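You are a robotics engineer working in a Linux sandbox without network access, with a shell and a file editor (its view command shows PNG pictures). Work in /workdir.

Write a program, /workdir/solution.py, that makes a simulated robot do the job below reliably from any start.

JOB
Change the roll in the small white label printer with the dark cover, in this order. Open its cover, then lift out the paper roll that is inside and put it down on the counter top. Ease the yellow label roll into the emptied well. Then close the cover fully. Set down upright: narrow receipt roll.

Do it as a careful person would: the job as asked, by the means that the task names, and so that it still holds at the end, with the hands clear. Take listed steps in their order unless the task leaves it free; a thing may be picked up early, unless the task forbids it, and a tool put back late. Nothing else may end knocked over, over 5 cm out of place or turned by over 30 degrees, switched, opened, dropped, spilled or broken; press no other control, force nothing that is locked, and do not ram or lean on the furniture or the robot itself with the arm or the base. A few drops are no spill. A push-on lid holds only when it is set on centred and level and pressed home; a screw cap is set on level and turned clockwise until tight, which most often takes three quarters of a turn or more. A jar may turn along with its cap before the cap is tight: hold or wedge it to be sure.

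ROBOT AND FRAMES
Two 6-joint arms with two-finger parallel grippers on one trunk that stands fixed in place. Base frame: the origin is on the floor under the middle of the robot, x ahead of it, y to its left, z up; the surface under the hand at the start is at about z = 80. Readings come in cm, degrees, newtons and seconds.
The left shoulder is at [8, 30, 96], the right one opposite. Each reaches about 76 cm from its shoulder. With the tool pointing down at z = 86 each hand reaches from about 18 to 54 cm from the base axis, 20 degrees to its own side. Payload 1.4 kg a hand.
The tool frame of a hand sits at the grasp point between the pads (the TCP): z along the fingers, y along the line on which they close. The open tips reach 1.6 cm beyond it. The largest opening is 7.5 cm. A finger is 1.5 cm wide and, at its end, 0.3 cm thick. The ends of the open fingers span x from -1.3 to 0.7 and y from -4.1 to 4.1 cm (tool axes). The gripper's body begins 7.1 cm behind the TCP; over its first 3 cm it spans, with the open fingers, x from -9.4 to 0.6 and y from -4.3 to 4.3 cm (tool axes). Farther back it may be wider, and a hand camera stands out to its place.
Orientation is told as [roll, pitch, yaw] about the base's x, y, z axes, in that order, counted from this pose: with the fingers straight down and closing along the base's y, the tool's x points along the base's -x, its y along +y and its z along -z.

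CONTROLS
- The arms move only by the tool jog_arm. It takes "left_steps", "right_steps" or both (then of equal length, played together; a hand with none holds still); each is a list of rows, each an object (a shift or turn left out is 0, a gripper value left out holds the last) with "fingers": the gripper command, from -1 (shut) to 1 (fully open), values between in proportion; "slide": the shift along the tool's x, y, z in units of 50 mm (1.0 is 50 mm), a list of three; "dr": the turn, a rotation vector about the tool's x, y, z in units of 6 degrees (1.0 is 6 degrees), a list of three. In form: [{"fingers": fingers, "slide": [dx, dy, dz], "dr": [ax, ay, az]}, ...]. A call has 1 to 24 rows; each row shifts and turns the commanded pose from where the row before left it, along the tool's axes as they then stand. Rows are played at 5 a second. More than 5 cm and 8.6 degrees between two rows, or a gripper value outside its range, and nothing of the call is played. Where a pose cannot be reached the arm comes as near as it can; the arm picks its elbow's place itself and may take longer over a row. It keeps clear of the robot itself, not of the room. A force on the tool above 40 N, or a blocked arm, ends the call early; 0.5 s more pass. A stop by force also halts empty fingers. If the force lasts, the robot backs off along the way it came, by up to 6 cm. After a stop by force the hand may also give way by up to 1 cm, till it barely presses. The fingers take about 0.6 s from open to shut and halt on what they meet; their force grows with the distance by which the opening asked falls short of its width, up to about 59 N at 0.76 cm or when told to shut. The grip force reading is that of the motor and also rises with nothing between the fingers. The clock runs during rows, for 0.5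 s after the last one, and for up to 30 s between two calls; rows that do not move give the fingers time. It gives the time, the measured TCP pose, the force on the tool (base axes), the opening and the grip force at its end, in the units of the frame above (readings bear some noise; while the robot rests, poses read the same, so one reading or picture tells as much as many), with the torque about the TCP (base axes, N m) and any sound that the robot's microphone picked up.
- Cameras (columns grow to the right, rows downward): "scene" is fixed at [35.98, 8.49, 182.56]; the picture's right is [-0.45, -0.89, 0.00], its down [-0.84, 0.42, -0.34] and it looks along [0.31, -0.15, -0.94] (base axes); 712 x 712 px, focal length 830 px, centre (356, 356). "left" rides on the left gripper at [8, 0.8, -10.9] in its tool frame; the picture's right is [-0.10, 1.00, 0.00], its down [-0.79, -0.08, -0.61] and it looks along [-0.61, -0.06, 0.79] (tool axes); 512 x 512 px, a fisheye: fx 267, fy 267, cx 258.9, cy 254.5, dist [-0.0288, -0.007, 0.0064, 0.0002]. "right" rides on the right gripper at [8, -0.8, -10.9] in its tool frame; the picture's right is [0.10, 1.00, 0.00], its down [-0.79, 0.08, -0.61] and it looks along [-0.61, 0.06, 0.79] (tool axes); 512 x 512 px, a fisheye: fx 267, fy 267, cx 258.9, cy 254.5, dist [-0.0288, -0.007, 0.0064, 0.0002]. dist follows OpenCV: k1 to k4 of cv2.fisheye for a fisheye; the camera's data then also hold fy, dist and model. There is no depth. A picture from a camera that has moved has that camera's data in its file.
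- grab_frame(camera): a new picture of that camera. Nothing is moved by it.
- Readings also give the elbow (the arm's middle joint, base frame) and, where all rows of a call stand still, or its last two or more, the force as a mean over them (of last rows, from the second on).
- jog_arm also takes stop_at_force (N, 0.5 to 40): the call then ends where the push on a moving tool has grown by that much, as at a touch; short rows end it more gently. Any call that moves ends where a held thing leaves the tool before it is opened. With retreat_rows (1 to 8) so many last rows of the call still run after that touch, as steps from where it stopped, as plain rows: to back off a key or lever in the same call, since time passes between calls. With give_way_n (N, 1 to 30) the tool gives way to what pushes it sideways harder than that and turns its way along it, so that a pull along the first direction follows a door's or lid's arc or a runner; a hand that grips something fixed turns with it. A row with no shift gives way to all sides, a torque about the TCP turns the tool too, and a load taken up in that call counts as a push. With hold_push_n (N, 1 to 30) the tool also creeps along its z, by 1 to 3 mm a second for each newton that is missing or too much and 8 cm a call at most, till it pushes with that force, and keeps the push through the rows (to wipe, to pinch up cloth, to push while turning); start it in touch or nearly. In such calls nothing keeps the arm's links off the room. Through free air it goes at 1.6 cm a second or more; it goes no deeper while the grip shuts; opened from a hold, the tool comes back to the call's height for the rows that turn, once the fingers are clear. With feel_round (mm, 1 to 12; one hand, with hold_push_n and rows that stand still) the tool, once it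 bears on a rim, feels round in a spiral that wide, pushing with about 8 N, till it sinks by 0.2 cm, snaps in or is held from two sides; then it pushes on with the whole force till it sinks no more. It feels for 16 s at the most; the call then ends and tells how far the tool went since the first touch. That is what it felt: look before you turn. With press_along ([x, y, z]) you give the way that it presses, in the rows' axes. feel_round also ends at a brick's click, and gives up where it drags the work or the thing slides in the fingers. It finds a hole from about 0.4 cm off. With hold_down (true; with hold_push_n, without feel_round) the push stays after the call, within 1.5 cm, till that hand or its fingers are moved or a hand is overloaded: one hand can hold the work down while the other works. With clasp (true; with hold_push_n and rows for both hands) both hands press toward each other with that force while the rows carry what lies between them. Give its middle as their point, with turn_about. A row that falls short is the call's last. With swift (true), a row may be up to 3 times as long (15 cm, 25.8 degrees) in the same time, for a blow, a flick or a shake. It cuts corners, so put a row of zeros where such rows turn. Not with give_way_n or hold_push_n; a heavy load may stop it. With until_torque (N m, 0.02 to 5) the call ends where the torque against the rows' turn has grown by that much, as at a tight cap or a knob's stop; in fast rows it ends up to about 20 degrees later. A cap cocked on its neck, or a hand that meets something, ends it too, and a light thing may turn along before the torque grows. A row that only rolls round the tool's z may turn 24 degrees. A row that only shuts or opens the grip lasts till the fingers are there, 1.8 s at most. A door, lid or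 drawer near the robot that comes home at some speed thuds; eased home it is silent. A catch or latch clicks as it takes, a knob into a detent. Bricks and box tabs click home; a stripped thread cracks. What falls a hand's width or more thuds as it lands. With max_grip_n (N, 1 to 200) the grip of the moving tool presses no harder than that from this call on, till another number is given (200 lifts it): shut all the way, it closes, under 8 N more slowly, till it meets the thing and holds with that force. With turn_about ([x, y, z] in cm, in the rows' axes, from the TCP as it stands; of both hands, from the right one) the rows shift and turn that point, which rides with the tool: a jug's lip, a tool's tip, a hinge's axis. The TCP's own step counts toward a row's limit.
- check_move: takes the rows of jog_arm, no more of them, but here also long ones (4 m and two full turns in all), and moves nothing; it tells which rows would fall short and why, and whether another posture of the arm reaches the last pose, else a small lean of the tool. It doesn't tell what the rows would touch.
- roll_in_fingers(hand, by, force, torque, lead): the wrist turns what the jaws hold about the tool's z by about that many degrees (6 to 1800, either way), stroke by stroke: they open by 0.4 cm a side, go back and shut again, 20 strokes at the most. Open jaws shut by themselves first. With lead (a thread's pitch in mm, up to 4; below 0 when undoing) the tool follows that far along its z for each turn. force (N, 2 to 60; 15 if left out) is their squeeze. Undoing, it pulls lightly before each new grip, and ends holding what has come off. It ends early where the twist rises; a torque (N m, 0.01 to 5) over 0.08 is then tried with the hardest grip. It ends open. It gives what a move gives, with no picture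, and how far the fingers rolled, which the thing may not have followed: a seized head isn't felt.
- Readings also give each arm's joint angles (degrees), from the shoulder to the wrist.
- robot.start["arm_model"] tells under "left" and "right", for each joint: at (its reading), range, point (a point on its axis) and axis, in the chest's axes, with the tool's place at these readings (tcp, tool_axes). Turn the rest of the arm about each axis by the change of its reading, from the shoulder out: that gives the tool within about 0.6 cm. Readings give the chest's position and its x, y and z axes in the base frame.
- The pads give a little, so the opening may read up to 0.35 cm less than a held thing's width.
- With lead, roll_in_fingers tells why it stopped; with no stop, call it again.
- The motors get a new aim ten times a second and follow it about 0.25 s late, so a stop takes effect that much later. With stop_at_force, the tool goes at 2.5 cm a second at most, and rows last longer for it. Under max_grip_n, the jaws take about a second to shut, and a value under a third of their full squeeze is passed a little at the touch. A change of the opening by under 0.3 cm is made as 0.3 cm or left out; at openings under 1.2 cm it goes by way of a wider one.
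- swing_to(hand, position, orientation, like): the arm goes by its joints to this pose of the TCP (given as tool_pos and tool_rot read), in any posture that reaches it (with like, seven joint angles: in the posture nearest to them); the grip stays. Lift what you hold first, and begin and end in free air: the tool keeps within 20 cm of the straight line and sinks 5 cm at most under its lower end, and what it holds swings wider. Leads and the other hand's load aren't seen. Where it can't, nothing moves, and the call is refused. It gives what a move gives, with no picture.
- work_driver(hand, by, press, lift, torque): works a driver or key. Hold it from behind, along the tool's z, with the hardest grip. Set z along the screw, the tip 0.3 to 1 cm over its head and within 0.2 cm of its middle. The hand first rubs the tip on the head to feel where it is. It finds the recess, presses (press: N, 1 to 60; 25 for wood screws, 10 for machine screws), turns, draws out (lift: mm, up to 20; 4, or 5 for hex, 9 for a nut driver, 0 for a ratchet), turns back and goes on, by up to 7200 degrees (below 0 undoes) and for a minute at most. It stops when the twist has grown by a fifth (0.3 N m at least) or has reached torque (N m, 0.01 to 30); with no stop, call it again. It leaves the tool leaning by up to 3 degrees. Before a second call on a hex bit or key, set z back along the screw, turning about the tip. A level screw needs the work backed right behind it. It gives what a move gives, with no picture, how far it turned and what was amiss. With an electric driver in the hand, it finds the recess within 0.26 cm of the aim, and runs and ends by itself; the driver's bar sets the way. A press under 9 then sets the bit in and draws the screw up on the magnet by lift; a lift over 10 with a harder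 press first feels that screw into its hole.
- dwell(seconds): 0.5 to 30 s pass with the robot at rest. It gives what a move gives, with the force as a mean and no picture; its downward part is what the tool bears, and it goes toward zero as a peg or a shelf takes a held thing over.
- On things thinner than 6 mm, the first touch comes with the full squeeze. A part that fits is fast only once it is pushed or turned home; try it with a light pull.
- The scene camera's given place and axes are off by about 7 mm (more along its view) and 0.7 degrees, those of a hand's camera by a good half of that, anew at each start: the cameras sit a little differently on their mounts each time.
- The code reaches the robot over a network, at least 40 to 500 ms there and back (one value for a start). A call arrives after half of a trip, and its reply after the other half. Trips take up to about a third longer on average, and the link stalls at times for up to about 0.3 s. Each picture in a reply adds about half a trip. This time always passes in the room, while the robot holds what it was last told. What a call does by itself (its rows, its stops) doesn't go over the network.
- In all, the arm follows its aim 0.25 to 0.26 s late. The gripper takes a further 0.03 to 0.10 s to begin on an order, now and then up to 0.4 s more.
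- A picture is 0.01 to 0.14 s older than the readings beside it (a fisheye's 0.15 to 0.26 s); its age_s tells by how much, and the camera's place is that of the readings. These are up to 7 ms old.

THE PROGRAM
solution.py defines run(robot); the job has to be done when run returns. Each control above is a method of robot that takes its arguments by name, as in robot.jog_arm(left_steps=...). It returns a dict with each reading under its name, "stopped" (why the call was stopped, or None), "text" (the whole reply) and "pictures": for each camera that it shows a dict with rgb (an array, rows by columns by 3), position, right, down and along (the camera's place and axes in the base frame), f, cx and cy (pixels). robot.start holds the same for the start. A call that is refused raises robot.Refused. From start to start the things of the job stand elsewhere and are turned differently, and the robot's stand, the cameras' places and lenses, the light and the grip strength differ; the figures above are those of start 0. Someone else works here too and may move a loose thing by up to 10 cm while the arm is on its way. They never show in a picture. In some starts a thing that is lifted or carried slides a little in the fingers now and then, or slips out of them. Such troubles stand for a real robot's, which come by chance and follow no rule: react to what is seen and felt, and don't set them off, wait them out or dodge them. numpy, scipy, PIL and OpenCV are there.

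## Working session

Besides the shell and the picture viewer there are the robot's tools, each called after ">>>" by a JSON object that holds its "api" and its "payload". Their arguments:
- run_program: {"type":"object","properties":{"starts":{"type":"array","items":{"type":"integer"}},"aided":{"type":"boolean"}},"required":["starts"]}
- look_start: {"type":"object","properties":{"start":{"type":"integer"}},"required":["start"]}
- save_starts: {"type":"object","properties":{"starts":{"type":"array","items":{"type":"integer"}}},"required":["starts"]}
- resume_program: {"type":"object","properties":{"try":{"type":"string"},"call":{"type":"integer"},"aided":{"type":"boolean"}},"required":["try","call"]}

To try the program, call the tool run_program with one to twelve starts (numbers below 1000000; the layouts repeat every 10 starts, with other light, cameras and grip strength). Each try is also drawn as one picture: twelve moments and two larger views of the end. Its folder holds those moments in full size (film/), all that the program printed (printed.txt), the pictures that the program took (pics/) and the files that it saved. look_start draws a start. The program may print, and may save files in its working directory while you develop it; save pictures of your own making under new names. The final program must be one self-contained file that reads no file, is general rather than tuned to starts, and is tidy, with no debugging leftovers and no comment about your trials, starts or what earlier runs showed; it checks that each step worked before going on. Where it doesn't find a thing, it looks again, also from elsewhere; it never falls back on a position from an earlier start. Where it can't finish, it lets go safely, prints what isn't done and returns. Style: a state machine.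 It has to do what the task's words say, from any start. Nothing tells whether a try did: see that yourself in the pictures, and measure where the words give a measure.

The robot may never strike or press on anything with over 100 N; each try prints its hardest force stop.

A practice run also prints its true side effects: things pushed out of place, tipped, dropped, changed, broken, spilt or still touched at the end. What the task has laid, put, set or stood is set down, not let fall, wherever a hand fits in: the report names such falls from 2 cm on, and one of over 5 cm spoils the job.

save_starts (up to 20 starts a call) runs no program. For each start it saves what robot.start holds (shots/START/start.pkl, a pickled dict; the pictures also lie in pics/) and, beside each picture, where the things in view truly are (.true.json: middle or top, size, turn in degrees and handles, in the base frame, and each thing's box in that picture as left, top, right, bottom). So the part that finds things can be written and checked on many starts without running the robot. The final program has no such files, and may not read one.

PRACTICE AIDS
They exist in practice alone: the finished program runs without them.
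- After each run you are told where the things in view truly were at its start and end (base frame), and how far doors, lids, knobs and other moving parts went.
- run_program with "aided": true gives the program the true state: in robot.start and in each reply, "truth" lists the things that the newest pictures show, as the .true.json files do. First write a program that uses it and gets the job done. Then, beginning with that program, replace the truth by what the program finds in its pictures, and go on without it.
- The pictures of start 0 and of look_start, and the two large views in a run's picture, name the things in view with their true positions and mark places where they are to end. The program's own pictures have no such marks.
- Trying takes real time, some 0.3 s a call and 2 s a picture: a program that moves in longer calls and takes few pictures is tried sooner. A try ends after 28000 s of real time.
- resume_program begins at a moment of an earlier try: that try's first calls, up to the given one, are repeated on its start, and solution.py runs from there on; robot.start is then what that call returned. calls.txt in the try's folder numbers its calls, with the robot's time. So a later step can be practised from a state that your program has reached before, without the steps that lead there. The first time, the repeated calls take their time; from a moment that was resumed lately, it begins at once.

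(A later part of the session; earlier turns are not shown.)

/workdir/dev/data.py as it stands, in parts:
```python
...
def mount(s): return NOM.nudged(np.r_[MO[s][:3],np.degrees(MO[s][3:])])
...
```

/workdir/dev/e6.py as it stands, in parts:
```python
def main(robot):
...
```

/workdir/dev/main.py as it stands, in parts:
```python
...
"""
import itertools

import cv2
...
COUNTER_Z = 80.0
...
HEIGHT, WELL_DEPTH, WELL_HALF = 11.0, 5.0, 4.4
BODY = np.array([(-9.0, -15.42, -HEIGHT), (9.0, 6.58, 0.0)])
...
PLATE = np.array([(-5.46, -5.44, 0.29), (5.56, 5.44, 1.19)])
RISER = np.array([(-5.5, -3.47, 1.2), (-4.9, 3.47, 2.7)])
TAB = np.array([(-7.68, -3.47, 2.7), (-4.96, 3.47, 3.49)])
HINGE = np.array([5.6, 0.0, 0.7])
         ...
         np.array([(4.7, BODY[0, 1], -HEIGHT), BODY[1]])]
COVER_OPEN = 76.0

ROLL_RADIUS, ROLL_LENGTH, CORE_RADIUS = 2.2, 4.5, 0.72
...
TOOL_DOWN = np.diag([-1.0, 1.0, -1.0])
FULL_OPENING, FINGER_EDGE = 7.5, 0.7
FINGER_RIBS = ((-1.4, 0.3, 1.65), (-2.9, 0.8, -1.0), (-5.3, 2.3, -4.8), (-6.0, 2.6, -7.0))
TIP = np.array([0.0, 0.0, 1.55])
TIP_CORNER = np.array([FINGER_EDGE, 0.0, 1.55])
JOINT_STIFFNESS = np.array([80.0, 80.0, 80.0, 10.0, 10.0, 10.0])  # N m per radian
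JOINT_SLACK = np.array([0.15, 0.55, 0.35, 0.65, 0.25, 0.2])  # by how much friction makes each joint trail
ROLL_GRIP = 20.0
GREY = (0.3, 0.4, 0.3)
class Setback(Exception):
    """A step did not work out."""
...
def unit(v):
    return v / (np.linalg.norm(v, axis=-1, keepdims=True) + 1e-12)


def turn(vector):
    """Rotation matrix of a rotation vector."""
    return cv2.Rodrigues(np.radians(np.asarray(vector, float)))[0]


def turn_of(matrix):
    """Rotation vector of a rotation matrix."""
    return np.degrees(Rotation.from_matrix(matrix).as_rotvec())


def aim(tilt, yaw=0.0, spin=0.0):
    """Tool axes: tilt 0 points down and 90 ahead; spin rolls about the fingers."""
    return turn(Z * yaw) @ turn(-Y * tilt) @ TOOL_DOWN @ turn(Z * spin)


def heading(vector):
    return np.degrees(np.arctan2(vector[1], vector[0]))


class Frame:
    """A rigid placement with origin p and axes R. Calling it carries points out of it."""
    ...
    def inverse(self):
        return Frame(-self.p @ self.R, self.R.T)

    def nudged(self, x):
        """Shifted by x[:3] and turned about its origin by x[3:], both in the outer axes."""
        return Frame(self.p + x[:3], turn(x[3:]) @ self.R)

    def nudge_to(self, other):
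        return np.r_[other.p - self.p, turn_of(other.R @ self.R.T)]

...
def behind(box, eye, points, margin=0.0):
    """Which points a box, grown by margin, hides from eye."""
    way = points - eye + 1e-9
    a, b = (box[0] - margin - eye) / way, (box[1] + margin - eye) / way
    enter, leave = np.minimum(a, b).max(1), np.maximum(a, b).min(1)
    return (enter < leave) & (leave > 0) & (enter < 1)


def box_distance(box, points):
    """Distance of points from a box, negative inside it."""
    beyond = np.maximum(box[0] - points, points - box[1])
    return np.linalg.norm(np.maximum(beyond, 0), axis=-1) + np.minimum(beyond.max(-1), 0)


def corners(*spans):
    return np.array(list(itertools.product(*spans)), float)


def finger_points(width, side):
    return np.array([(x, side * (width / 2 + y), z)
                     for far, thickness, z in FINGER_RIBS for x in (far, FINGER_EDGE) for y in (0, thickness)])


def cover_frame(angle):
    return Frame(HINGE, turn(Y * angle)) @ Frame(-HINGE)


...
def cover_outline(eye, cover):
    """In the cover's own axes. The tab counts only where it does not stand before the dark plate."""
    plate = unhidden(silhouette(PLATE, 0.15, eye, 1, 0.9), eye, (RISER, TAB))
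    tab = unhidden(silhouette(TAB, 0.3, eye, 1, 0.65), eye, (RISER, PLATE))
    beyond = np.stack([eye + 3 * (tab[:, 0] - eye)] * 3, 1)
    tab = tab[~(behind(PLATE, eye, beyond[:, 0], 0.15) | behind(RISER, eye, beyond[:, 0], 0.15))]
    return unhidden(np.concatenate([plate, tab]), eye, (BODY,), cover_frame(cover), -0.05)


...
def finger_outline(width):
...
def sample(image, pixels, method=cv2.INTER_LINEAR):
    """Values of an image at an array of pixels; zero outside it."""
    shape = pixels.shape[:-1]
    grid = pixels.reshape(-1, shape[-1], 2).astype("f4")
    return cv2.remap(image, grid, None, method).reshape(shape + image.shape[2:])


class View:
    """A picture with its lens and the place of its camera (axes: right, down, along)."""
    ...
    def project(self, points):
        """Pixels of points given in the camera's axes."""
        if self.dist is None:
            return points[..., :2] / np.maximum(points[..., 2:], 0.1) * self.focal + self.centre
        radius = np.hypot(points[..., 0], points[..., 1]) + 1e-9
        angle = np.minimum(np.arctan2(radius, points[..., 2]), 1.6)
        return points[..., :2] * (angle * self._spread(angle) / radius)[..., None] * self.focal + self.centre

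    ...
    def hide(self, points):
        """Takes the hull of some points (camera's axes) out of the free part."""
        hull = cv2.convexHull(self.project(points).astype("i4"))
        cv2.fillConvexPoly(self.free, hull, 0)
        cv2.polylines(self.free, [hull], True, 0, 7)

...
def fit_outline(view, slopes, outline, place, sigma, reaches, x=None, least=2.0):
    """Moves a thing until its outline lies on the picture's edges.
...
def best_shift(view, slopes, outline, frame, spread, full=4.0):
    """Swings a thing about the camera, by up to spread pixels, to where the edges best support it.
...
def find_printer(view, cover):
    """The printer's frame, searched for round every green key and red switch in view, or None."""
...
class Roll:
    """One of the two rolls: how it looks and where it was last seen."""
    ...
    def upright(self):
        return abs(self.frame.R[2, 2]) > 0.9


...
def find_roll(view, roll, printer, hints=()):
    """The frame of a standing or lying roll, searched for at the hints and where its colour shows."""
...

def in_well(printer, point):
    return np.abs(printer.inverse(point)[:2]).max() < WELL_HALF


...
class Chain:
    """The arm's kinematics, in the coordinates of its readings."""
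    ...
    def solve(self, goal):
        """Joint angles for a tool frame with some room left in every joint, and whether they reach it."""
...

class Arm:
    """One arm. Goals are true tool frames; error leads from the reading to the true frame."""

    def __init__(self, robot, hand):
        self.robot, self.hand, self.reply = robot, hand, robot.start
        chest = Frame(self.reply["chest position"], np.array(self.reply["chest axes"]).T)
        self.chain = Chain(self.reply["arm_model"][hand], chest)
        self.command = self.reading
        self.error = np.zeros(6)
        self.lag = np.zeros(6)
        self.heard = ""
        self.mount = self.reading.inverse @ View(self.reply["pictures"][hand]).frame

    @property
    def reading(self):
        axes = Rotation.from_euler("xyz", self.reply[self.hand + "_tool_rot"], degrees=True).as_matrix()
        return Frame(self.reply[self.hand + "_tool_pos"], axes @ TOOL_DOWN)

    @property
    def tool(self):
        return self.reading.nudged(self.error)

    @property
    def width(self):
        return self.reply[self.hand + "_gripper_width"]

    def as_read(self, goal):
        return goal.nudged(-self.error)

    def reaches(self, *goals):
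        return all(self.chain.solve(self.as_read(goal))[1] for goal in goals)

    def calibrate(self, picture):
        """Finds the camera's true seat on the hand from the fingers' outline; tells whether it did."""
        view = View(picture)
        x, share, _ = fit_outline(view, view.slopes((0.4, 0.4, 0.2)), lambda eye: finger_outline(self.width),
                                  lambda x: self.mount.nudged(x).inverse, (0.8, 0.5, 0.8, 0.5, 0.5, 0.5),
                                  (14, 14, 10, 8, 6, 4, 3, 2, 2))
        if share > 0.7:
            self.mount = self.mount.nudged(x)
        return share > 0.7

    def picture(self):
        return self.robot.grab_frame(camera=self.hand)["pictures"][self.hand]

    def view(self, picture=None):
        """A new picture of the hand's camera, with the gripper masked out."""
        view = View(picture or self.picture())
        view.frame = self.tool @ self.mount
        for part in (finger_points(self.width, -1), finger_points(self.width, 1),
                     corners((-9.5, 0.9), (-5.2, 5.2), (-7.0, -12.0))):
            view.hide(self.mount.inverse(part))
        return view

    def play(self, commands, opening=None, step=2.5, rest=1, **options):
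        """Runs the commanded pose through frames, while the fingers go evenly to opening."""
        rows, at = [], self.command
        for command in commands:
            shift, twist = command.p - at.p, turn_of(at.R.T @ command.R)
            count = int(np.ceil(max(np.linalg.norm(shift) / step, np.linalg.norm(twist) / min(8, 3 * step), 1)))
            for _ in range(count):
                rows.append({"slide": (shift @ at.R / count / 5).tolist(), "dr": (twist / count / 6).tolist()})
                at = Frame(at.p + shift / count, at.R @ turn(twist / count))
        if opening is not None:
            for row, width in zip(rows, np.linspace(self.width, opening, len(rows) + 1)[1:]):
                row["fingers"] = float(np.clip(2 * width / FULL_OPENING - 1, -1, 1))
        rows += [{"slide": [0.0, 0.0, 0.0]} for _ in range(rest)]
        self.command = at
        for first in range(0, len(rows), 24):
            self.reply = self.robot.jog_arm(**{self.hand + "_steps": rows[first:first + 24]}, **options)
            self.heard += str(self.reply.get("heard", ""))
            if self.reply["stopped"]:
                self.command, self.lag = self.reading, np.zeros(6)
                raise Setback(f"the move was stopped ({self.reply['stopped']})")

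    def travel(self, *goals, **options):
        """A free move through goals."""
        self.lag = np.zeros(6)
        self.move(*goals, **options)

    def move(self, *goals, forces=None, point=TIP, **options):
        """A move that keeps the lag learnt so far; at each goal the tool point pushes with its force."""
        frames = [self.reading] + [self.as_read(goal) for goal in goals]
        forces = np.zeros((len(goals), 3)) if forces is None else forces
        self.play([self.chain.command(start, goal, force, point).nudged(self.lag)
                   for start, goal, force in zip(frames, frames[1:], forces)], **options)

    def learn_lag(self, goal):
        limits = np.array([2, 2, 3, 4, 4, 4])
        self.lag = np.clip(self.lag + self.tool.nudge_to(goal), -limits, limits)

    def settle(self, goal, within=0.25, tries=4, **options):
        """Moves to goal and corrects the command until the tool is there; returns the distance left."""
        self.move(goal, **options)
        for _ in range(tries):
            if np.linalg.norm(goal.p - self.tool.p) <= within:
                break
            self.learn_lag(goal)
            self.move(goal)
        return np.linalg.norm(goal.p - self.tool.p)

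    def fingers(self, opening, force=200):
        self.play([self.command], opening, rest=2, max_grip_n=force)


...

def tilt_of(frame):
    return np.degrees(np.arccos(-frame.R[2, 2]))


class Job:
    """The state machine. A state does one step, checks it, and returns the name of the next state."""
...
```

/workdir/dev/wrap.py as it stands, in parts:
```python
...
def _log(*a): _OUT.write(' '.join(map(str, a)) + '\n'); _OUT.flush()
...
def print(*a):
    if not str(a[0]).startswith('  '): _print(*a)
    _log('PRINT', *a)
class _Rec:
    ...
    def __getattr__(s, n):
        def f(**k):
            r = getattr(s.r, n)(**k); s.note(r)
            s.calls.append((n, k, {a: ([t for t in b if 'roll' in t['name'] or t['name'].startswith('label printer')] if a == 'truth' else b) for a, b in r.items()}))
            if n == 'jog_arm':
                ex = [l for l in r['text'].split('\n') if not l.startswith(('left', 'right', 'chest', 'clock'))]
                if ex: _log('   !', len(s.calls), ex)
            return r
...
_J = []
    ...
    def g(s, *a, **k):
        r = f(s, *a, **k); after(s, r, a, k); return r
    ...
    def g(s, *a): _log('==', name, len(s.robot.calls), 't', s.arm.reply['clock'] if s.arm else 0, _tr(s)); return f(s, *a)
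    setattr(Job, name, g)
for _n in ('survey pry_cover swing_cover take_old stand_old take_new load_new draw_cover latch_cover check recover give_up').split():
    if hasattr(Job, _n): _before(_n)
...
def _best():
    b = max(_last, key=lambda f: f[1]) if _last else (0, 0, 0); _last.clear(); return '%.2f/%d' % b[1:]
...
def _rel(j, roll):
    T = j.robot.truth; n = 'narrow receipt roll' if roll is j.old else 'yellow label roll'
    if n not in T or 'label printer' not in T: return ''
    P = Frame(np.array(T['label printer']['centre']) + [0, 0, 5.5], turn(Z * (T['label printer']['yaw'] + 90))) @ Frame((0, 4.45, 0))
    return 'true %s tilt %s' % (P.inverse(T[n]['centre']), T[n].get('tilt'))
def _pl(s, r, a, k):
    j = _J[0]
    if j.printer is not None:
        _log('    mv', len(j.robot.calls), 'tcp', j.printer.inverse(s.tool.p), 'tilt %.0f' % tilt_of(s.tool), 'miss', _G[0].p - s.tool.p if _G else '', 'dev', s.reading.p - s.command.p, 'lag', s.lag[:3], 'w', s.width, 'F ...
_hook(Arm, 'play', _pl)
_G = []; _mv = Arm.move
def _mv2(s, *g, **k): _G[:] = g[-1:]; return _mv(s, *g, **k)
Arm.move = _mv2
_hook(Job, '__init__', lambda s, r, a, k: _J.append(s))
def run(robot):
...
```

View /tmp/a.png

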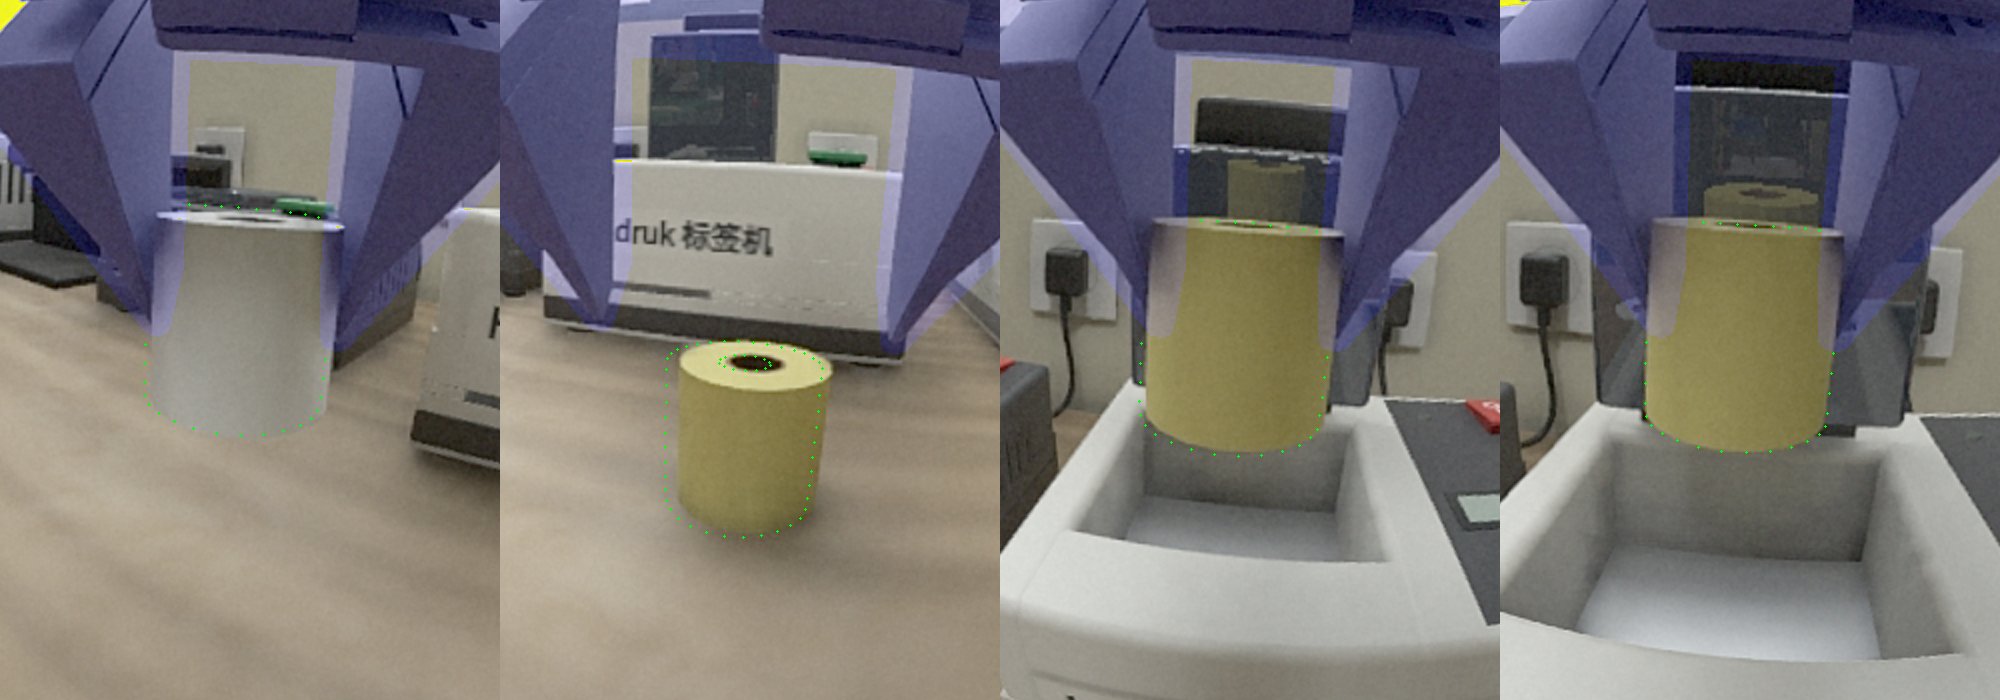

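```bash
cd /workdir && python - <<'E'
s=open('dev/main.py').read()
head=s[:s.index('class Arm:')]
head=head.replace("COVER_OPEN = 76.0","COVER_OPEN, COVER_STOP = 83.0, 88.0")
head=head.replace("(-5.3, 2.3, -4.8), (-6.0, 2.6, -7.0))","(-5.3, 2.3, -4.8), (-6.0, 2.6, -7.0))\nPALM = np.array([(-9.5, -5.2, -12.0), (0.9, 5.2, -7.0)])\nCARRIAGE = np.array([(-9.5, -4.3, -7.0), (-6.0, 4.3, -4.8)])\nTCP = np.zeros(3)")
head=head.replace('''    beyond = np.stack([eye + 3 * (tab[:, 0] - eye)] * 3, 1)
    tab = tab[~(behind(PLATE, eye, beyond[:, 0], 0.15) | behind(RISER, eye, beyond[:, 0], 0.15))]
''','''    beyond = eye + 3 * (tab[:, 0] - eye)
    tab = tab[~(behind(PLATE, eye, beyond, 0.15) | behind(RISER, eye, beyond, 0.15))]
''')
head=head.replace('''def heading(vector):''','''def tilt_of(frame):
    return np.degrees(np.arccos(-frame.R[2, 2]))


def heading(vector):''')
head=head.replace('''def in_well(printer, point):''','''def refit_held_roll(view, roll, mount, seat):
    """The seat of a roll in the fingers, where it may have slid or swung, or None."""
    coarse, fine = view.slopes(roll.mix, 2.0), view.slopes(roll.mix, 1.2)
    best, most = None, 0.6
    for swing in (0, -15, 15, -30, 30, -50, 50):
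        swung = mount.inverse @ Frame(seat.p, turn(Y * swing) @ seat.R)
        guess = Frame(mount(best_shift(view, coarse, roll_outline, swung, 36, 1.5)[1].p), mount.R @ swung.R)
        x, share, count = fit_outline(view, fine, roll_outline, lambda x: mount.inverse @ guess.nudged(x),
                                      (0.6, 0.3, 0.6, 3, 6, 3), (6, 4, 3, 2, 2), least=0.8)
        if share > most and count >= 14:
            best, most = guess.nudged(x), share + 0.1
    return best


def in_well(printer, point):''')
tail='''class Arm:
    """One arm. Goals are true tool frames; error leads from the reading to the true frame."""

    def __init__(self, robot, hand):
        self.robot, self.hand, self.reply = robot, hand, robot.start
        chest = Frame(self.reply["chest position"], np.array(self.reply["chest axes"]).T)
        self.chain = Chain(self.reply["arm_model"][hand], chest)
        self.command = self.goal = self.reading
        self.error = np.zeros(6)
        self.lag = np.zeros(6)
        self.heard = ""
        self.mount = self.reading.inverse @ View(self.reply["pictures"][hand]).frame
        self.calibrated = False
        self.calibrate(self.reply["pictures"][hand])

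    @property
    def reading(self):
        axes = Rotation.from_euler("xyz", self.reply[self.hand + "_tool_rot"], degrees=True).as_matrix()
        return Frame(self.reply[self.hand + "_tool_pos"], axes @ TOOL_DOWN)

    @property
    def tool(self):
        return self.reading.nudged(self.error)

    @property
    def width(self):
        return self.reply[self.hand + "_gripper_width"]

    def as_read(self, goal):
        return goal.nudged(-self.error)

    def bearing(self, point):
        return heading(point - self.chain.points[0])

    def reaches(self, *goals):
        return all(self.chain.solve(self.as_read(goal))[1] for goal in goals)

    def within_reach(self, goal, point=TCP):
        """goal, tipped about a point of the tool as little as the arm needs to get there."""
        axis = unit(np.cross(goal.R[:, 2] + 0.05 * unit(goal.p - self.chain.points[0]), Z))
        for tip in sorted(range(-50, 51, 2), key=abs):
            tipped = Frame(goal(point), turn(axis * tip) @ goal.R) @ Frame(-point)
            if self.reaches(tipped):
                return tipped
        raise Setback("a place is out of reach")

    def allowed(self, goal):
        """Whether the robot can hold the tool at goal without meeting itself."""
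        step = self.command.inverse @ self.as_read(goal)
        row = {"slide": (step.p / 5).tolist(), "dr": (turn_of(step.R) / 6).tolist()}
        reply = self.robot.check_move(**{self.hand + "_steps": [row]})
        print("   check", reply["text"], list(reply))
        return True

    def hull(self):
        """Points all over the open hand and its camera, in the tool's axes."""
        parts = [corners(*(np.linspace(low, high, 5) for low, high in box.T)) for box in (PALM, CARRIAGE)]
        parts += [finger_points(FULL_OPENING, side) for side in (-1, 1)]
        parts.append(np.linspace(PALM[:, 2].min() * Z, self.mount.p, 5))
        parts.append(self.mount(corners(*[(-1.1, 1.1)] * 3)))
        return np.concatenate(parts)

    def calibrate(self, picture):
        """Finds the camera's true seat on the hand from the outline of the open fingers."""
        view = View(picture)
        x, share, _ = fit_outline(view, view.slopes((0.4, 0.4, 0.2)), lambda eye: finger_outline(self.width),
                                  lambda x: self.mount.nudged(x).inverse, (0.8, 0.5, 0.8, 0.5, 0.5, 0.5),
                                  (14, 14, 10, 8, 6, 4, 3, 2, 2))
        if share > 0.7:
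            self.mount, self.calibrated = self.mount.nudged(x), True

    def picture(self):
        return self.robot.grab_frame(camera=self.hand)["pictures"][self.hand]

    def view(self, picture=None):
        """A picture of the hand's camera, with the gripper masked out."""
        view = View(picture or self.picture())
        view.frame = self.tool @ self.mount
        for part in (finger_points(self.width, -1), finger_points(self.width, 1), corners(*PALM.T)):
            view.hide(self.mount.inverse(part))
        return view

    def play(self, commands, opening=None, step=2.5, rest=1, **options):
        """Runs the commanded pose through frames, while the fingers go evenly to opening."""
        rows, at = [], self.command
        for command in commands:
            shift, twist = command.p - at.p, turn_of(at.R.T @ command.R)
            count = int(np.ceil(max(np.linalg.norm(shift) / step, np.linalg.norm(twist) / min(8, 3 * step), 1)))
            for _ in range(count):
                rows.append({"slide": (shift @ at.R / count / 5).tolist(), "dr": (twist / count / 6).tolist()})
                at = Frame(at.p + shift / count, at.R @ turn(twist / count))
        if opening is not None:
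            for row, width in zip(rows, np.linspace(self.width, opening, len(rows) + 1)[1:]):
                row["fingers"] = float(np.clip(2 * width / FULL_OPENING - 1, -1, 1))
        rows += [{"slide": [0.0, 0.0, 0.0]} for _ in range(rest)]
        for first in range(0, len(rows), 24):
            self.reply = self.robot.jog_arm(**{self.hand + "_steps": rows[first:first + 24]}, **options)
            self.heard += str(self.reply.get("heard", ""))
            if self.reply["stopped"] or "out of reach" in self.reply["text"]:
                self.command, self.lag = self.reading, np.zeros(6)
                raise Setback(f"the move was cut short ({self.reply['stopped'] or 'out of reach'})")
        self.command = at

    def move(self, *goals, forces=None, point=TCP, **options):
        """A move that keeps the lag learnt so far; at each goal the tool's point pushes with its force."""
        goals = [self.within_reach(goal, point) for goal in goals]
        frames = [self.reading] + [self.as_read(goal) for goal in goals]
        forces = np.zeros((len(goals), 3)) if forces is None else forces
        self.goal = goals[-1]
        self.play([self.chain.command(start, goal, force, point).nudged(self.lag)
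                   for start, goal, force in zip(frames, frames[1:], forces)], **options)

    def travel(self, *goals, **options):
        """A move through free air. A wide miss means that the robot's command is not the one on record."""
        self.lag = np.zeros(6)
        self.move(*goals, **options)
        if self.miss > 1.5:
            self.command = self.command.nudged(self.goal.nudge_to(self.tool))

    @property
    def miss(self):
        return np.linalg.norm(self.goal.p - self.tool.p)

    def learn_lag(self):
        self.lag = np.clip(self.lag + 0.8 * self.tool.nudge_to(self.goal), -2, 2)

    def settle(self, goal, within=0.3, tries=2, point=TCP, **options):
        """Moves to goal and corrects the command until the tool is there."""
        self.move(goal, point=point, **options)
        for _ in range(tries):
            if self.miss > within:
                self.learn_lag()
                self.move(goal, point=point)

    def fingers(self, opening, force=200):
        self.play([self.command], opening, rest=2, max_grip_n=force)


# ---------------------------------------------------------------- the job

def sink_depth(tilt):
    """How far below the rim the TCP may go before the fingers' thick part meets the well's sides."""
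    return 3.3 * np.cos(np.radians(tilt)) - FINGER_EDGE * np.sin(np.radians(tilt))


class Job:
    """The state machine. A state does one step, checks it, and returns the name of the next state."""

    TRIES = 8
    OPEN, STAND, LOAD, SHUT = STEPS = ("open the cover", "stand the old roll on the counter",
                                       "put the yellow roll into the well", "close the cover")

    def __init__(self, robot):
        self.robot = robot
        self.arm = None
        self.printer = None
        self.cover = 0.0
        self.old = Roll("old roll", (-0.6, 0.0, 1.0), white_patches)
        self.new = Roll("yellow roll", (-0.45, 1.0, -0.5), yellow_patches)
        self.held = None
        self.seat = None
        self.done = set()
        self.visits = collections.Counter()

    def run(self):
        state = "survey"
        while state != "finished":
            self.visits[state] += 1
            if self.visits[state] > self.TRIES * (2 if state in ("survey", "recover") else 1):
                state = "give_up"
            try:
                state = getattr(self, state)()
            except (Setback, self.robot.Refused) as setback:
                print(f"{state}: {setback}")
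                state = "finished" if state == "give_up" else "recover"
        left = [step for step in self.STEPS if step not in self.done]
        print("Not done: " + "; ".join(left) if left else "The roll is changed and the cover is shut.")

    def next_step(self):
        """The state that goes on from what is done and how the cover stands."""
        if self.LOAD in self.done:
            return "draw_cover" if self.cover > 8 else "latch_cover" if self.cover > 1.2 else "check"
        if self.cover < COVER_OPEN - 7 or self.OPEN not in self.done:
            return "pry_cover" if self.cover < 6 else "swing_cover"
        return "take_roll"

    @property
    def due(self):
        """The roll whose turn it is."""
        return self.new if self.STAND in self.done else self.old

    # ------------------------------------------------------------ poses

    def pose(self, point, tilt, spin=0.0, yaw=0.0, at=TCP):
        """The tool frame that puts the tool's point at onto a point of the printer's frame."""
        return self.printer @ Frame(point, aim(tilt, yaw, spin)) @ Frame(-at)

    def well_tilt(self):
        """Flat enough for the hand to clear the open cover and for the arm to reach into the well."""
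        return tilt_of(self.arm.within_reach(self.pose((0.5, 0, -1), 50)))

    def aloft(self, frame, height=6.0):
        """frame, raised to at least a height above the printer's top."""
        return frame + max(0.0, self.printer.p[2] + height - frame.p[2]) * Z

    def clearance(self, goal, roll):
        """How near the hand at goal comes to the counter, the printer and the other roll."""
        points = goal(self.arm.hull())
        gaps = [points[:, 2] - COUNTER_Z + 0.7, box_distance(BODY, self.printer.inverse(points))]
        other = self.old if roll is self.new else self.new
        if other.frame is not None:
            gaps.append(box_distance(other.frame.p + [[-3.0], [3.0]], points))
        return np.min(gaps)

    def choose(self, goals, roll):
        """The first of some tool frames over the counter that is clear and can be reached from above."""
        for goal in goals:
            if self.clearance(goal, roll) > 0.9 and self.arm.reaches(goal, goal + 5 * Z) and self.arm.allowed(goal):
                return goal
        raise Setback(f"there is no room for the hand at the {roll.name}")

    def grasp(self, roll, axes):
        """The tool frame with these axes that takes a roll on the counter."""
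        if not roll.upright:
            return Frame(roll.frame.p + 0.3 * Z, axes)
        rise = WELL_DEPTH - ROLL_LENGTH / 2 - sink_depth(self.well_tilt())
        return Frame(roll.frame.p + rise * Z + 0.2 * axes[:, 2] * (1, 1, 0), axes)

    def plan_grasp(self, roll):
        """A standing roll is taken as it is to sit in the well; a lying one so that a tilt stands it up."""
        ahead = self.arm.bearing(roll.frame.p)
        if roll.upright:
            options = itertools.product((min(self.well_tilt(), 54), 42, 30, 15),
                                        ahead + np.array([0, 15, -15, 30, -30, 45, -45, 65, -65]))
        else:
            along = ahead + (heading(roll.frame.R[:, 2]) - ahead + 90) % 180 - 90
            options = [(tilt, yaw) for tilt in (-26, 50, -14, 38, 0, 20) for yaw in (along, along + 180)]
        return self.choose((self.grasp(roll, aim(*option)) for option in options), roll).R

    def upright_tilt(self):
        """The tilt of the hand, from -70 to 110, at which the held roll stands upright."""
        core = self.seat.R[:, 2]
        return (np.degrees(np.arctan2(core[0], core[2])) + 70) % 180 - 70

    def placing(self, foot, axes):
        """The tool frame with these axes that brings the held roll down on a point."""
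        rise = abs((axes @ self.seat.R)[2, 2])
        height = rise * ROLL_LENGTH / 2 + np.sqrt(max(0.0, 1 - rise ** 2)) * ROLL_RADIUS
        return Frame(foot + height * Z - axes @ self.seat.p, axes)

    def free_spots(self, roll):
        """Places on the bare counter before the printer, the handiest first."""
        view, other = self.scene(), self.old if roll is self.new else self.new
        if other.frame is not None and not in_well(self.printer, other.frame.p):
            self.spot_roll(other, view, other.frame.p)
        local = corners((-23, -20, -17), np.arange(-14, 27, 2), (-HEIGHT,))
        spots = self.printer(local)
        patch = corners(np.linspace(-6, 4, 6), np.linspace(-6, 6, 7), (0,))
        tints = sample(np.dstack(view.tints()[:2]), view.project(view.frame.inverse(spots[:, None] + patch)))
        cluttered = (np.abs(tints - np.median(tints, axis=(0, 1))).max(-1) > 0.15).mean(1)
        gaps = 99 if other.frame is None else np.linalg.norm((spots - other.frame.p)[:, :2], axis=1)
        cost = np.linalg.norm(local[:, :2] - (-20, 8), axis=1) + 3 * np.maximum(0, 20 - gaps) + 100 * cluttered
        return spots[np.argsort(cost)]

    # ------------------------------------------------------------ looking

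    def scene(self):
        return View(self.robot.grab_frame(camera="scene")["pictures"]["scene"])

    def track(self, view, wide=False, cover_known=True):
        """Corrects the hand's pose from the printer's outline; tells whether that was found."""
        arm, tool = self.arm, self.arm.tool
        slopes = view.slopes(GREY)

        def outline(eye):
            return (printer_outline if cover_known else body_outline)(eye, self.cover)

        def place(x):
            return (tool.nudged(x) @ arm.mount).inverse @ self.printer

        fits = [] if wide else [fit_outline(view, slopes, outline, place, (0.5,) * 3 + (1.2,) * 3, (9, 7, 5, 3, 2, 2))]
        if wide or fits[0][1] < 0.7:
            coarse, seen = view.slopes(GREY, 2.0), place(np.zeros(6))
            for roll, nearer in itertools.product((-4, 0, 4), (-2, 0, 2)) if wide else ((0, 0),):
                start = Frame(seen.p + nearer * unit(seen.p), turn(unit(seen.p) * roll) @ seen.R)
                _, swung = best_shift(view, coarse, outline, start, 66 if wide else 30)
                x = tool.nudge_to(self.printer @ swung.inverse @ arm.mount.inverse)
                fits.append(fit_outline(view, slopes, outline, place, (1.5,) * 3 + (3,) * 3,
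                                        (10, 8, 6, 4, 3, 2, 2), x))
        x, share, count = max(fits, key=lambda fit: fit[1] * fit[2])
        if share < 0.6 or count < 35:
            return False
        arm.error = arm.reading.nudge_to(tool.nudged(x))
        view.frame = arm.tool @ arm.mount
        return True

    def look(self, needed=True, **how):
        """Takes a picture with the hand's camera and corrects the hand's pose and the held roll's seat from it."""
        arm = self.arm
        view = arm.view()
        if self.held:
            self.check_grip(self.held)
            self.seat = refit_held_roll(view, self.held, arm.mount, self.seat) or self.seat
            view.hide((arm.mount.inverse @ self.seat)(corners(*[(-ROLL_RADIUS, ROLL_RADIUS)] * 3)))
        if not self.track(view, **how) and needed:
            raise Setback("the printer is not where it was")
        return view

    def measure_cover(self):
        """Looks at the cover and returns how far it stands open."""
        view = self.look(cover_known=False)
        seen, coarse, fine = view.frame.inverse @ self.printer, view.slopes(GREY, 1.5), view.slopes(GREY)

        def support(angle):
            return best_shift(view, coarse, lambda eye: cover_outline(eye, angle), seen @ cover_frame(angle), 0)[0]

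        angle = max(np.arange(COVER_STOP + 1), key=support)
        for _ in range(2):
            x, share, _ = fit_outline(view, fine, lambda eye: cover_outline(eye, angle),
                                      lambda x: seen @ cover_frame(angle + x[0]), (6,), (4, 3, 2))
            angle = float(np.clip(angle + x[0], 0, COVER_STOP))
        if share < 0.35:
            raise Setback("the cover can't be made out")
        self.cover = angle
        return angle

    def view_cover(self, *via):
        """Measures the cover from an angle that suits any opening."""
        self.arm.travel(*via, self.pose((-10, -7, 11), 48, yaw=24), opening=FULL_OPENING, max_grip_n=200)
        return self.measure_cover()

    def spot_roll(self, roll, view, *hints):
        """Looks for a roll in one picture; tells whether it is there."""
        frame = find_roll(view, roll, self.printer, hints)
        if frame is not None:
            roll.frame = frame
        return frame is not None

    def search_roll(self, roll):
        """Looks for a roll where it was last, and then from more and more places."""
        arm = self.arm
        last = self.printer(-3 * Z) if roll.frame is None else roll.frame.p
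        over_well = self.pose((-4, 0, 9), self.well_tilt())
        stands = [self.pose(point, 10) for point in ((-26, -18, 7), (-24, 0, 7), (-24, 20, 7))] + [over_well]
        if in_well(self.printer, last) and (roll is self.old or roll.frame is not None):
            stands.insert(0, over_well)
        elif roll.frame is not None:
            stands.insert(0, self.aloft(Frame(last, aim(20, arm.bearing(last))), 3))
        for stand in stands:
            arm.travel(self.aloft(arm.tool, 3), stand, opening=FULL_OPENING, max_grip_n=200)
            if self.spot_roll(roll, self.look(needed=False), last) or self.spot_roll(roll, self.scene(), last):
                return
        raise Setback(f"the {roll.name} is nowhere to be seen")

    def search_printer(self):
        """Finds the printer from above, moving the hand aside and looking with it if need be."""
        start = self.robot.start["pictures"]
        scene = View(start["scene"]) if self.arm is None else self.scene()
        found = find_printer(scene, self.cover)
        if self.arm is None:
            self.arm = Arm(self.robot, "left" if found is not None and found.p[1] > 0 else "right")
            if found is not None:
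                self.new.frame = (find_roll(scene, self.new, found)
                                  or find_roll(self.arm.view(start[self.arm.hand]), self.new, found))
            self.arm.travel(self.arm.tool + 8 * Z)
        for yaw in (-25, 15, 45):
            if found is None:
                shoulder = self.arm.chain.points[0]
                yaw *= -np.sign(shoulder[1])
                point = shoulder * (1, 1, 0) + turn(Z * yaw) @ (34, 0, COUNTER_Z + 26)
                self.arm.travel(self.arm.tool + 2 * Z, Frame(point, aim(35, yaw)), opening=FULL_OPENING)
                found = find_printer(self.scene(), self.cover) or find_printer(self.arm.view(), self.cover)
        if found is None:
            raise Setback("the printer is nowhere to be seen")
        self.printer = found

    # ------------------------------------------------------------ handling a roll

    def check_grip(self, roll):
        if not 3.7 < self.arm.width < 4.9:
            self.held = None
            raise Setback(f"the {roll.name} is not in the fingers")

    def grip(self, roll):
        self.arm.fingers(0, ROLL_GRIP)
        self.check_grip(roll)
        seat = self.arm.tool.inverse @ roll.frame
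        self.held, self.seat = roll, Frame(seat.p * (1, 0, 1), seat.R)

    def take_from_well(self, roll):
        arm, tilt = self.arm, self.well_tilt()

        def over(z, back=0.0):
            x, y, _ = self.printer.inverse(roll.frame.p)
            return self.pose((np.clip(x + 0.2, -1.5, 1.2) - back, np.clip(y, -0.9, 0.9), z), tilt)

        arm.travel(self.pose((-4, 0, 9), tilt), over(5.5, 1.0), opening=6.4)
        if not (self.spot_roll(roll, self.look(), roll.frame.p) and in_well(self.printer, roll.frame.p)):
            raise Setback(f"the {roll.name} is not in the well")
        arm.settle(over(2.8), 0.3, step=1.0)
        arm.move(over(0.8), opening=6.1, step=0.6)
        if arm.miss < 0.7:
            arm.learn_lag()
        arm.move(over(-sink_depth(tilt)), opening=5.3, step=0.6)
        if arm.miss > 1.0:
            raise Setback("the fingers did not get down beside the roll")
        self.grip(roll)
        arm.move(over(4.6), self.pose((-4, 0, 5.6), tilt), step=1.2)

    def take_from_counter(self, roll):
        """Comes down in stages, looking each time whether the roll is still there."""
        arm = self.arm
        for _ in range(4):
            axes, planned = self.plan_grasp(roll), roll.frame
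            for height in (8, 4):
                arm.travel(self.grasp(roll, axes) + height * Z, opening=FULL_OPENING)
                if not self.spot_roll(roll, self.look(needed=False), roll.frame.p):
                    raise Setback(f"the {roll.name} is not where it was")
                turned = abs(roll.frame.R[:, 2] @ planned.R[:, 2]) < 0.97
                if turned or np.linalg.norm(roll.frame.p - planned.p) > 3:
                    break
            else:
                arm.settle(self.grasp(roll, axes), 0.4, step=1.0)
                self.grip(roll)
                return arm.move(arm.goal + 3 * Z, step=1.2)
            arm.travel(arm.tool + (9 - height) * Z)
        raise Setback(f"the {roll.name} does not stay in its place")

    def set_down(self, goal, opening, doubt):
        """Lowers the held roll until it bears, no higher than doubt above goal, and lets go."""
        arm = self.arm
        arm.move(goal + 1.5 * Z, step=0.8)
        if arm.miss < 0.8:
            arm.learn_lag()
        for depth in np.arange(0.2, 3.5, 0.6):
            before = arm.tool.p[2]
            arm.move(goal + -depth * Z, step=0.4)
            if before - arm.tool.p[2] < 0.25:
                break
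        else:
            raise Setback("the roll met no ground")
        if arm.tool.p[2] - goal.p[2] > doubt:
            raise Setback("the roll met something above the ground")
        self.check_grip(self.held)
        self.held.frame, self.held = arm.tool @ self.seat, None
        resting = Frame(arm.tool.p, goal.R)
        arm.fingers(opening)
        return resting

    # ------------------------------------------------------------ states

    def survey(self):
        """Finds the printer, learns how far the hand is from its readings, and sees how the cover stands."""
        self.search_printer()
        arm = self.arm
        arm.travel(self.aloft(arm.tool), self.pose((-16, -2, 14), 45), opening=FULL_OPENING, max_grip_n=200)
        if not arm.calibrated:
            arm.calibrate(arm.picture())
        self.look(wide=True, cover_known=False)
        self.view_cover()
        return self.next_step()

    def pry_cover(self):
        """Spreads the fingers between the tab and the printer's top, which frees the catch."""
        arm = self.arm

        def tip(x, z):
            return self.pose((x, 0, z), 82, 90, at=TIP)

        arm.travel(self.pose((-16, 0, 8), 70, 90), opening=0)
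        self.look()
        arm.travel(tip(-12.5, 2.2))
        self.look()
        arm.settle(tip(-8.7, 1.7), 0.5, step=1.5)
        self.look()
        arm.move(tip(-8.2, 0.9), tip(-6.3, 0.8), step=0.8)
        self.look()
        x, y, z = self.printer.inverse(arm.tool(TIP))
        if not (-7.1 < x < -5.0 and abs(y) < 1.5 and 0 < z < 2.2):
            raise Setback("the fingertips did not get under the tab")
        arm.move(tip(-6.3, 1.3), opening=1.4, rest=0)
        arm.move(tip(-6.2, 2.6), opening=4.2, step=0.2)
        if self.measure_cover() < 6:
            raise Setback("the catch did not let go")
        return "swing_cover"

    def swing_cover(self):
        """Pushes the tab along its arc from below, with no more force than it takes."""
        arm, back = self.arm, self.printer.R[:, 0]
        spot = np.array([-6.6, 0, TAB[0, 2] - 0.2])

        def under(angle, gap=0.0):
            return self.pose(cover_frame(angle)(spot - gap * Z), 80, 90, at=TIP)

        def reached():
            x, _, z = self.printer.inverse(arm.tool(TIP)) - HINGE
            return np.degrees(np.arctan2(z, -x) - np.arcsin((spot - HINGE)[2] / np.hypot(x, z)))

        start = under(self.cover, 0.7)
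        if np.linalg.norm(start.p - arm.tool.p) > 4:
            arm.travel(self.aloft(start + -9 * back), start + -4 * back, opening=0)
            self.look(needed=False)
        arm.fingers(0)
        arm.settle(start, 0.5, point=TIP, step=1.0)
        angle, force = self.cover, 2.5
        for _ in range(24):
            target = min(angle + 8, COVER_OPEN)
            arm.move(under(target), forces=[force * self.printer.R @ cover_frame(target).R[:, 2]], point=TIP, step=0.8)
            angle = max(angle, reached())
            force = np.clip(force + 0.2 * (target - angle), 0, 12)
            if angle > COVER_OPEN - 1:
                break
        if self.view_cover(under(angle, 2), under(angle) + -12 * back) < COVER_OPEN - 5:
            raise Setback("the cover is not wide open")
        self.done.add(self.OPEN)
        return self.next_step()

    def take_roll(self):
        """Picks up the roll whose turn it is, wherever that is."""
        roll = self.due
        self.search_roll(roll)
        if not in_well(self.printer, roll.frame.p):
            self.take_from_counter(roll)
        else:
            self.take_from_well(roll)
        return "stand_roll" if roll is self.old else "load_roll"

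    def stand_roll(self):
        """Stands the held roll on a free spot of the counter."""
        arm, roll = self.arm, self.held

        def goals(feet):
            tilt = np.clip(self.upright_tilt(), -26, 54)
            for foot, less, yaw in itertools.product(feet, (0, 6), (0, 25, -25)):
                yield self.placing(foot, aim(tilt - less * np.sign(tilt), arm.bearing(foot) + yaw))

        if self.printer.inverse(arm.tool.p)[0] > -14:
            x, y, _ = self.printer.inverse(arm.tool.p)
            arm.travel(self.aloft(arm.tool), self.aloft(Frame(self.printer((-14, y, 0)), arm.tool.R)))
        feet = self.free_spots(roll)[:12]
        goal = self.choose(goals(feet), roll)
        arm.travel(self.aloft(arm.tool, -1), goal + 7 * Z, goal + 3.5 * Z)
        self.look(needed=False)
        resting = self.set_down(self.choose(goals(feet), roll), FULL_OPENING, 2.5)
        arm.move(resting + 4 * Z, resting + 9 * Z, step=1.5)
        if not (self.spot_roll(roll, self.look(needed=False), roll.frame.p) and roll.upright):
            raise Setback(f"the {roll.name} does not stand where it was put")
        if roll is self.old:
            self.done.add(self.STAND)
        return self.next_step()

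    def load_roll(self):
        """Eases the yellow roll down into the middle of the well."""
        arm, tilt = self.arm, self.well_tilt()

        def goal():
            return self.placing(self.printer((0, 0, -WELL_DEPTH)), self.printer.R @ aim(tilt))

        def askew():
            return abs(self.upright_tilt() - tilt) > 22 or self.printer.inverse(goal().p)[2] < -2.6

        self.look(needed=False)
        if askew():
            return "stand_roll"
        arm.travel(self.aloft(arm.tool, 3), self.pose((-14, 0, 6), tilt), self.pose((-4, 0, 7.5), tilt))
        self.look()
        arm.settle(goal() + 6.2 * Z, 0.4, step=1.5)
        self.look(needed=False)
        if askew():
            return "stand_roll"
        arm.settle(goal() + 5.4 * Z, 0.4, step=1.0)
        resting = self.set_down(goal(), 5.3, 1.6)
        arm.move(resting + 3.5 * Z, opening=6.2, step=0.8, rest=0)
        arm.move(resting + 6 * Z, self.pose((-4, 0, 9), tilt))
        if not (self.spot_roll(self.new, self.look(), self.new.frame.p) and in_well(self.printer, self.new.frame.p)):
            raise Setback("the yellow roll is not in the well")
        self.done.add(self.LOAD)
        self.view_cover()
        return self.next_step()

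    def draw_cover(self):
        """Rests the fingers on the tab and draws the cover down along its arc, pressing harder on each try."""
        arm, start = self.arm, self.cover
        contact = np.array([FINGER_EDGE, 0, -0.2])

        def on_tab(angle, lift=0.0):
            point = cover_frame(angle)((TAB[0, 0] + 0.1, -1, TAB[1, 2] - 0.2))
            goal = self.pose(point + lift * Z, np.interp(angle, (15, 60), (50, 62)), at=contact)
            return arm.within_reach(goal, contact)

        over = on_tab(start, 2.5)
        arm.travel(over + -10 * self.printer.R[:, 0], opening=0)
        arm.settle(over, 0.6, 1, step=1.5)
        press = np.interp(tilt_of(over), (62, 88), (3.4, 6.0)) * (1 + 0.3 * (self.visits["draw_cover"] - 1))
        angles = np.linspace(start, 3, int(start / 5) + 2)
        forces = np.outer([0, *np.interp(angles, (25, 50, 70), (1.0, 0.55 * press, press))], -Z)
        arm.move(on_tab(start), *map(on_tab, angles), forces=forces, point=contact, step=0.8)
        if self.view_cover(on_tab(3, 4)) > 8:
            raise Setback("the cover did not follow the fingers")
        return self.next_step()

    def latch_cover(self):
        """Presses on the tab, harder and harder, until the catch clicks."""
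        arm = self.arm
        above = arm.within_reach(self.pose((-6.1, 0, TAB[1, 2] + 3.9), 32, at=TIP_CORNER), TIP_CORNER)
        goal = above + -3.5 * Z
        arm.travel(above, opening=0)
        self.look(needed=False)
        arm.settle(goal + 1.2 * Z, 0.35, step=1.0)
        arm.heard = ""
        for force in range(3, 37, 3):
            arm.move(goal, forces=[-Z * force], point=TIP_CORNER, step=0.7, rest=0)
            drift = np.linalg.norm((arm.tool(TIP_CORNER) - goal(TIP_CORNER))[:2])
            if "click" in arm.heard or drift > 1.3:
                break
        arm.move(goal, above, step=1.5, rest=0)
        if self.view_cover() > 1.2:
            raise Setback("the cover is still ajar")
        return self.next_step()

    def check(self):
        """Makes sure that the old roll still stands, and takes the hand away."""
        self.done.add(self.SHUT)
        self.done.discard(self.STAND)
        self.search_roll(self.old)
        if not self.old.upright:
            return "take_roll"
        self.done.add(self.STAND)
        self.arm.travel(self.aloft(self.arm.tool, 9))
        return "finished"

    def recover(self):
        """Backs the hand out of whatever it was doing."""
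        arm = self.arm
        if self.held:
            self.check_grip(self.held)
        elif 0.5 < arm.width < 5.5:
            arm.fingers(arm.width + 0.8)
        if self.printer is None:
            return "survey"
        if abs(arm.tool.R[2, 1]) > 0.7:
            arm.travel(arm.tool + -7 * self.printer.R[:, 0], step=1.5)
        arm.travel(self.aloft(arm.tool + 2 * Z, 6 if self.held else 8), step=1.5)
        return "survey" if self.held is None else "stand_roll" if self.held is self.old else "load_roll"

    def give_up(self):
        """Puts down what the hand holds and takes the hand away."""
        if self.held:
            self.stand_roll()
        self.arm.travel(self.arm.tool + 3 * Z, opening=FULL_OPENING, max_grip_n=200)
        return "finished"


def run(robot):
    Job(robot).run()
'''
s=head.replace("import itertools\n","import collections\nimport itertools\n")+tail
open('dev/main.py','w').write(s)
w=open('dev/wrap.py').read()
w=w.replace("take_old stand_old take_new load_new","take_roll stand_roll load_roll")
w=w.replace("_G[0].p - s.tool.p if _G else ''","s.goal.p - s.tool.p").replace("_rel(j, j.held[0])","_rel(j, j.held)")
w=w.replace('''
_G = []; _mv = Arm.move
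def _mv2(s, *g, **k): _G[:] = g[-1:]; return _mv(s, *g, **k)
Arm.move = _mv2''','''
_rf = refit_held_roll
def refit_held_roll(view, roll, mount, seat):
    r = _rf(view, roll, mount, seat); j = _J[0]; d = lambda f: '%s %.0f' % (f.p, np.degrees(np.arctan2(f.R[0, 2], f.R[2, 2])) % 180)
    _log('  seat', len(j.robot.calls), d(seat), '->', r and d(r), _best(), r and j.printer.inverse(j.arm.tool(r.p)), _rel(j, roll)); return r''')
w=w.replace("'right', 'chest', 'clock'))]","'right_', 'right joints', 'chest', 'clock'))]")
open('dev/wrap.py','w').write(w)
E
cat > dev/sum.sh <<'E'
#!/bin/bash
# short view of a run's log
for d in "$@"; do echo "#### $d"; grep -v '^    mv\|^  track.*True' /workdir/runs/$d*/out.txt | sed -E 's/^(== [a-z_]+ [0-9]+ t [0-9.]+).*/\1/; s/^(  cover [^P]*)P.*(lid.*)/\1\2/' | cut -c1-170; done
E
chmod +x dev/sum.sh; cat dev/main.py dev/wrap.py > solution.py; python -c "import solution"; rm -f out.txt
```

```text
(no output)
```

>>> {"api": "run_program", "payload": {"starts": [0], "aided": true}}

```text
start 0: the program ran to its end; ended at 169 s after 103 calls; force stops 0; side effects: none; picture: runs/015_start0/film.png
truly, at the start (base frame, cm): label printer lid middle [65.6, -15.6, 92.2], turned to -0.0 degrees (shut 0.0, open 79.0); narrow receipt roll middle [67.0, -15.6, 88.2], turned 90.0 degrees; sales counter top top [59.5, 25.0, 80.0], turned -90.0 degrees; yellow label roll middle [38.4, -23.1, 82.2], turned -30.0 degrees; label printer well top [67.0, -15.6, 86.0], turned -90.0 degrees; bundle of void invoices middle [38.5, 37.0, 80.3], turned -90.0 degrees; label printer print key middle [60.8, -26.4, 91.7], slid to -0.0 (shut 0.0, open 0.4); label printer middle [67.0, -20.0, 85.5], turned -90.0 degrees; fresh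 ribbon cassette middle [35.5, -59.0, 81.4], turned -90.0 degrees; label printer power switch middle [72.5, -27.9, 91.5], turned to -7.0 degrees (shut -7.0, open 7.0); banknote counter start key middle [64.3, 52.6, 95.7], slid to -0.0 (shut 0.0, open 0.4); wad of banknotes middle [37.5, 63.0, 80.5], turned -90.0 degrees; uv note checker power switch middle [74.7, 28.0, 94.5], turned to -7.0 degrees (shut -7.0, open 7.0); uv note checker middle [71.8, 35.0, 87.0], turned -90.0 degrees; receipt printer lid middle [71.1, 11.9, 90.2], turned to -0.0 degrees (shut 0.0, open 79.0); dot matrix invoice printer lid middle [70.8, -52.8, 95.0], turned to -0.0 degrees (shut 0.0, open 79.0)
truly, at the end (base frame, cm): label printer lid middle [72.3, -15.6, 98.7], turned to 83.8 degrees (shut 0.0, open 79.0); narrow receipt roll middle [47.5, -5.2, 82.2], turned 121.0 degrees; sales counter top top [59.5, 25.0, 80.0], turned -90.0 degrees; yellow label roll middle [38.4, -23.1, 82.2], turned -30.0 degrees; label printer well top [67.0, -15.6, 86.0], turned -90.0 degrees; bundle of void invoices middle [38.5, 37.0, 80.3], turned -90.0 degrees; label printer print key middle [60.8, -26.4, 91.8], slid to -0.0 (shut 0.0, open 0.4); label printer power switch middle [72.5, -27.9, 91.5], turned to -7.0 degrees (shut -7.0, open 7.0); label printer middle [67.0, -20.0, 85.5], turned -90.0 degrees; receipt printer print key middle [67.3, 2.1, 89.7], slid to -0.0 (shut 0.0, open 0.4); receipt printer power switch middle [77.0, 0.6, 89.5], turned to -7.0 degrees (shut -7.0, open 7.0); banknote counter start key middle [64.3, 52.6, 95.7], slid to -0.0 (shut 0.0, open 0.4); wad of banknotes middle [37.5, 63.0, 80.5], turned -90.0 degrees; dot matrix invoice printer lid middle [70.8, -52.8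, 95.0], turned to -0.0 degrees (shut 0.0, open 79.0); label printer cord middle [84.6, -26.3, 83.7]; uv note checker power switch middle [74.7, 28.0, 94.5], turned to -7.0 degrees (shut -7.0, open 7.0)
truly, parts that move: label printer lid turns from 0 (shut) to 79 (open) degrees: -0 at the start, -0 to 83.9 on the way, 83.8 at the end; label printer print key slides from 0 (shut) to 4 (open) mm: -0 at the start, -0 to -0 on the way, -0 at the end; label printer power switch turns from -7 (shut) to 7 (open) degrees: -7 at the start, -7 to -7 on the way, -7 at the end; banknote counter start key slides from 0 (shut) to 4 (open) mm: -0 at the start, -0 to -0 on the way, -0 at the end; uv note checker power switch turns from -7 (shut) to 7 (open) degrees: -7 at the start, -7 to -7 on the way, -7 at the end; receipt printer lid turns from 0 (shut) to 79 (open) degrees: -0 at the start, -0 to -0 on the way, -0 at the end; dot matrix invoice printer lid turns from 0 (shut) to 79 (open) degrees: -0 at the start, -0 to -0 on the way, -0 at the end; receipt printer print key slides from 0 (shut) to 4 (open) mm: -0 at the start, -0 to -0 on the way, -0 at the end
stand_roll: the old roll does not stand where it was put
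take_roll: there is no room for the hand at the old roll
take_roll: a place is out of reach
take_roll: a place is out of reach
take_roll: a place is out of reach
take_roll: a place is out of reach
take_roll: a place is out of reach
take_roll: a place is out of reach
Not done: stand the old roll on the counter; put the yellow roll into the well; close the cover
```

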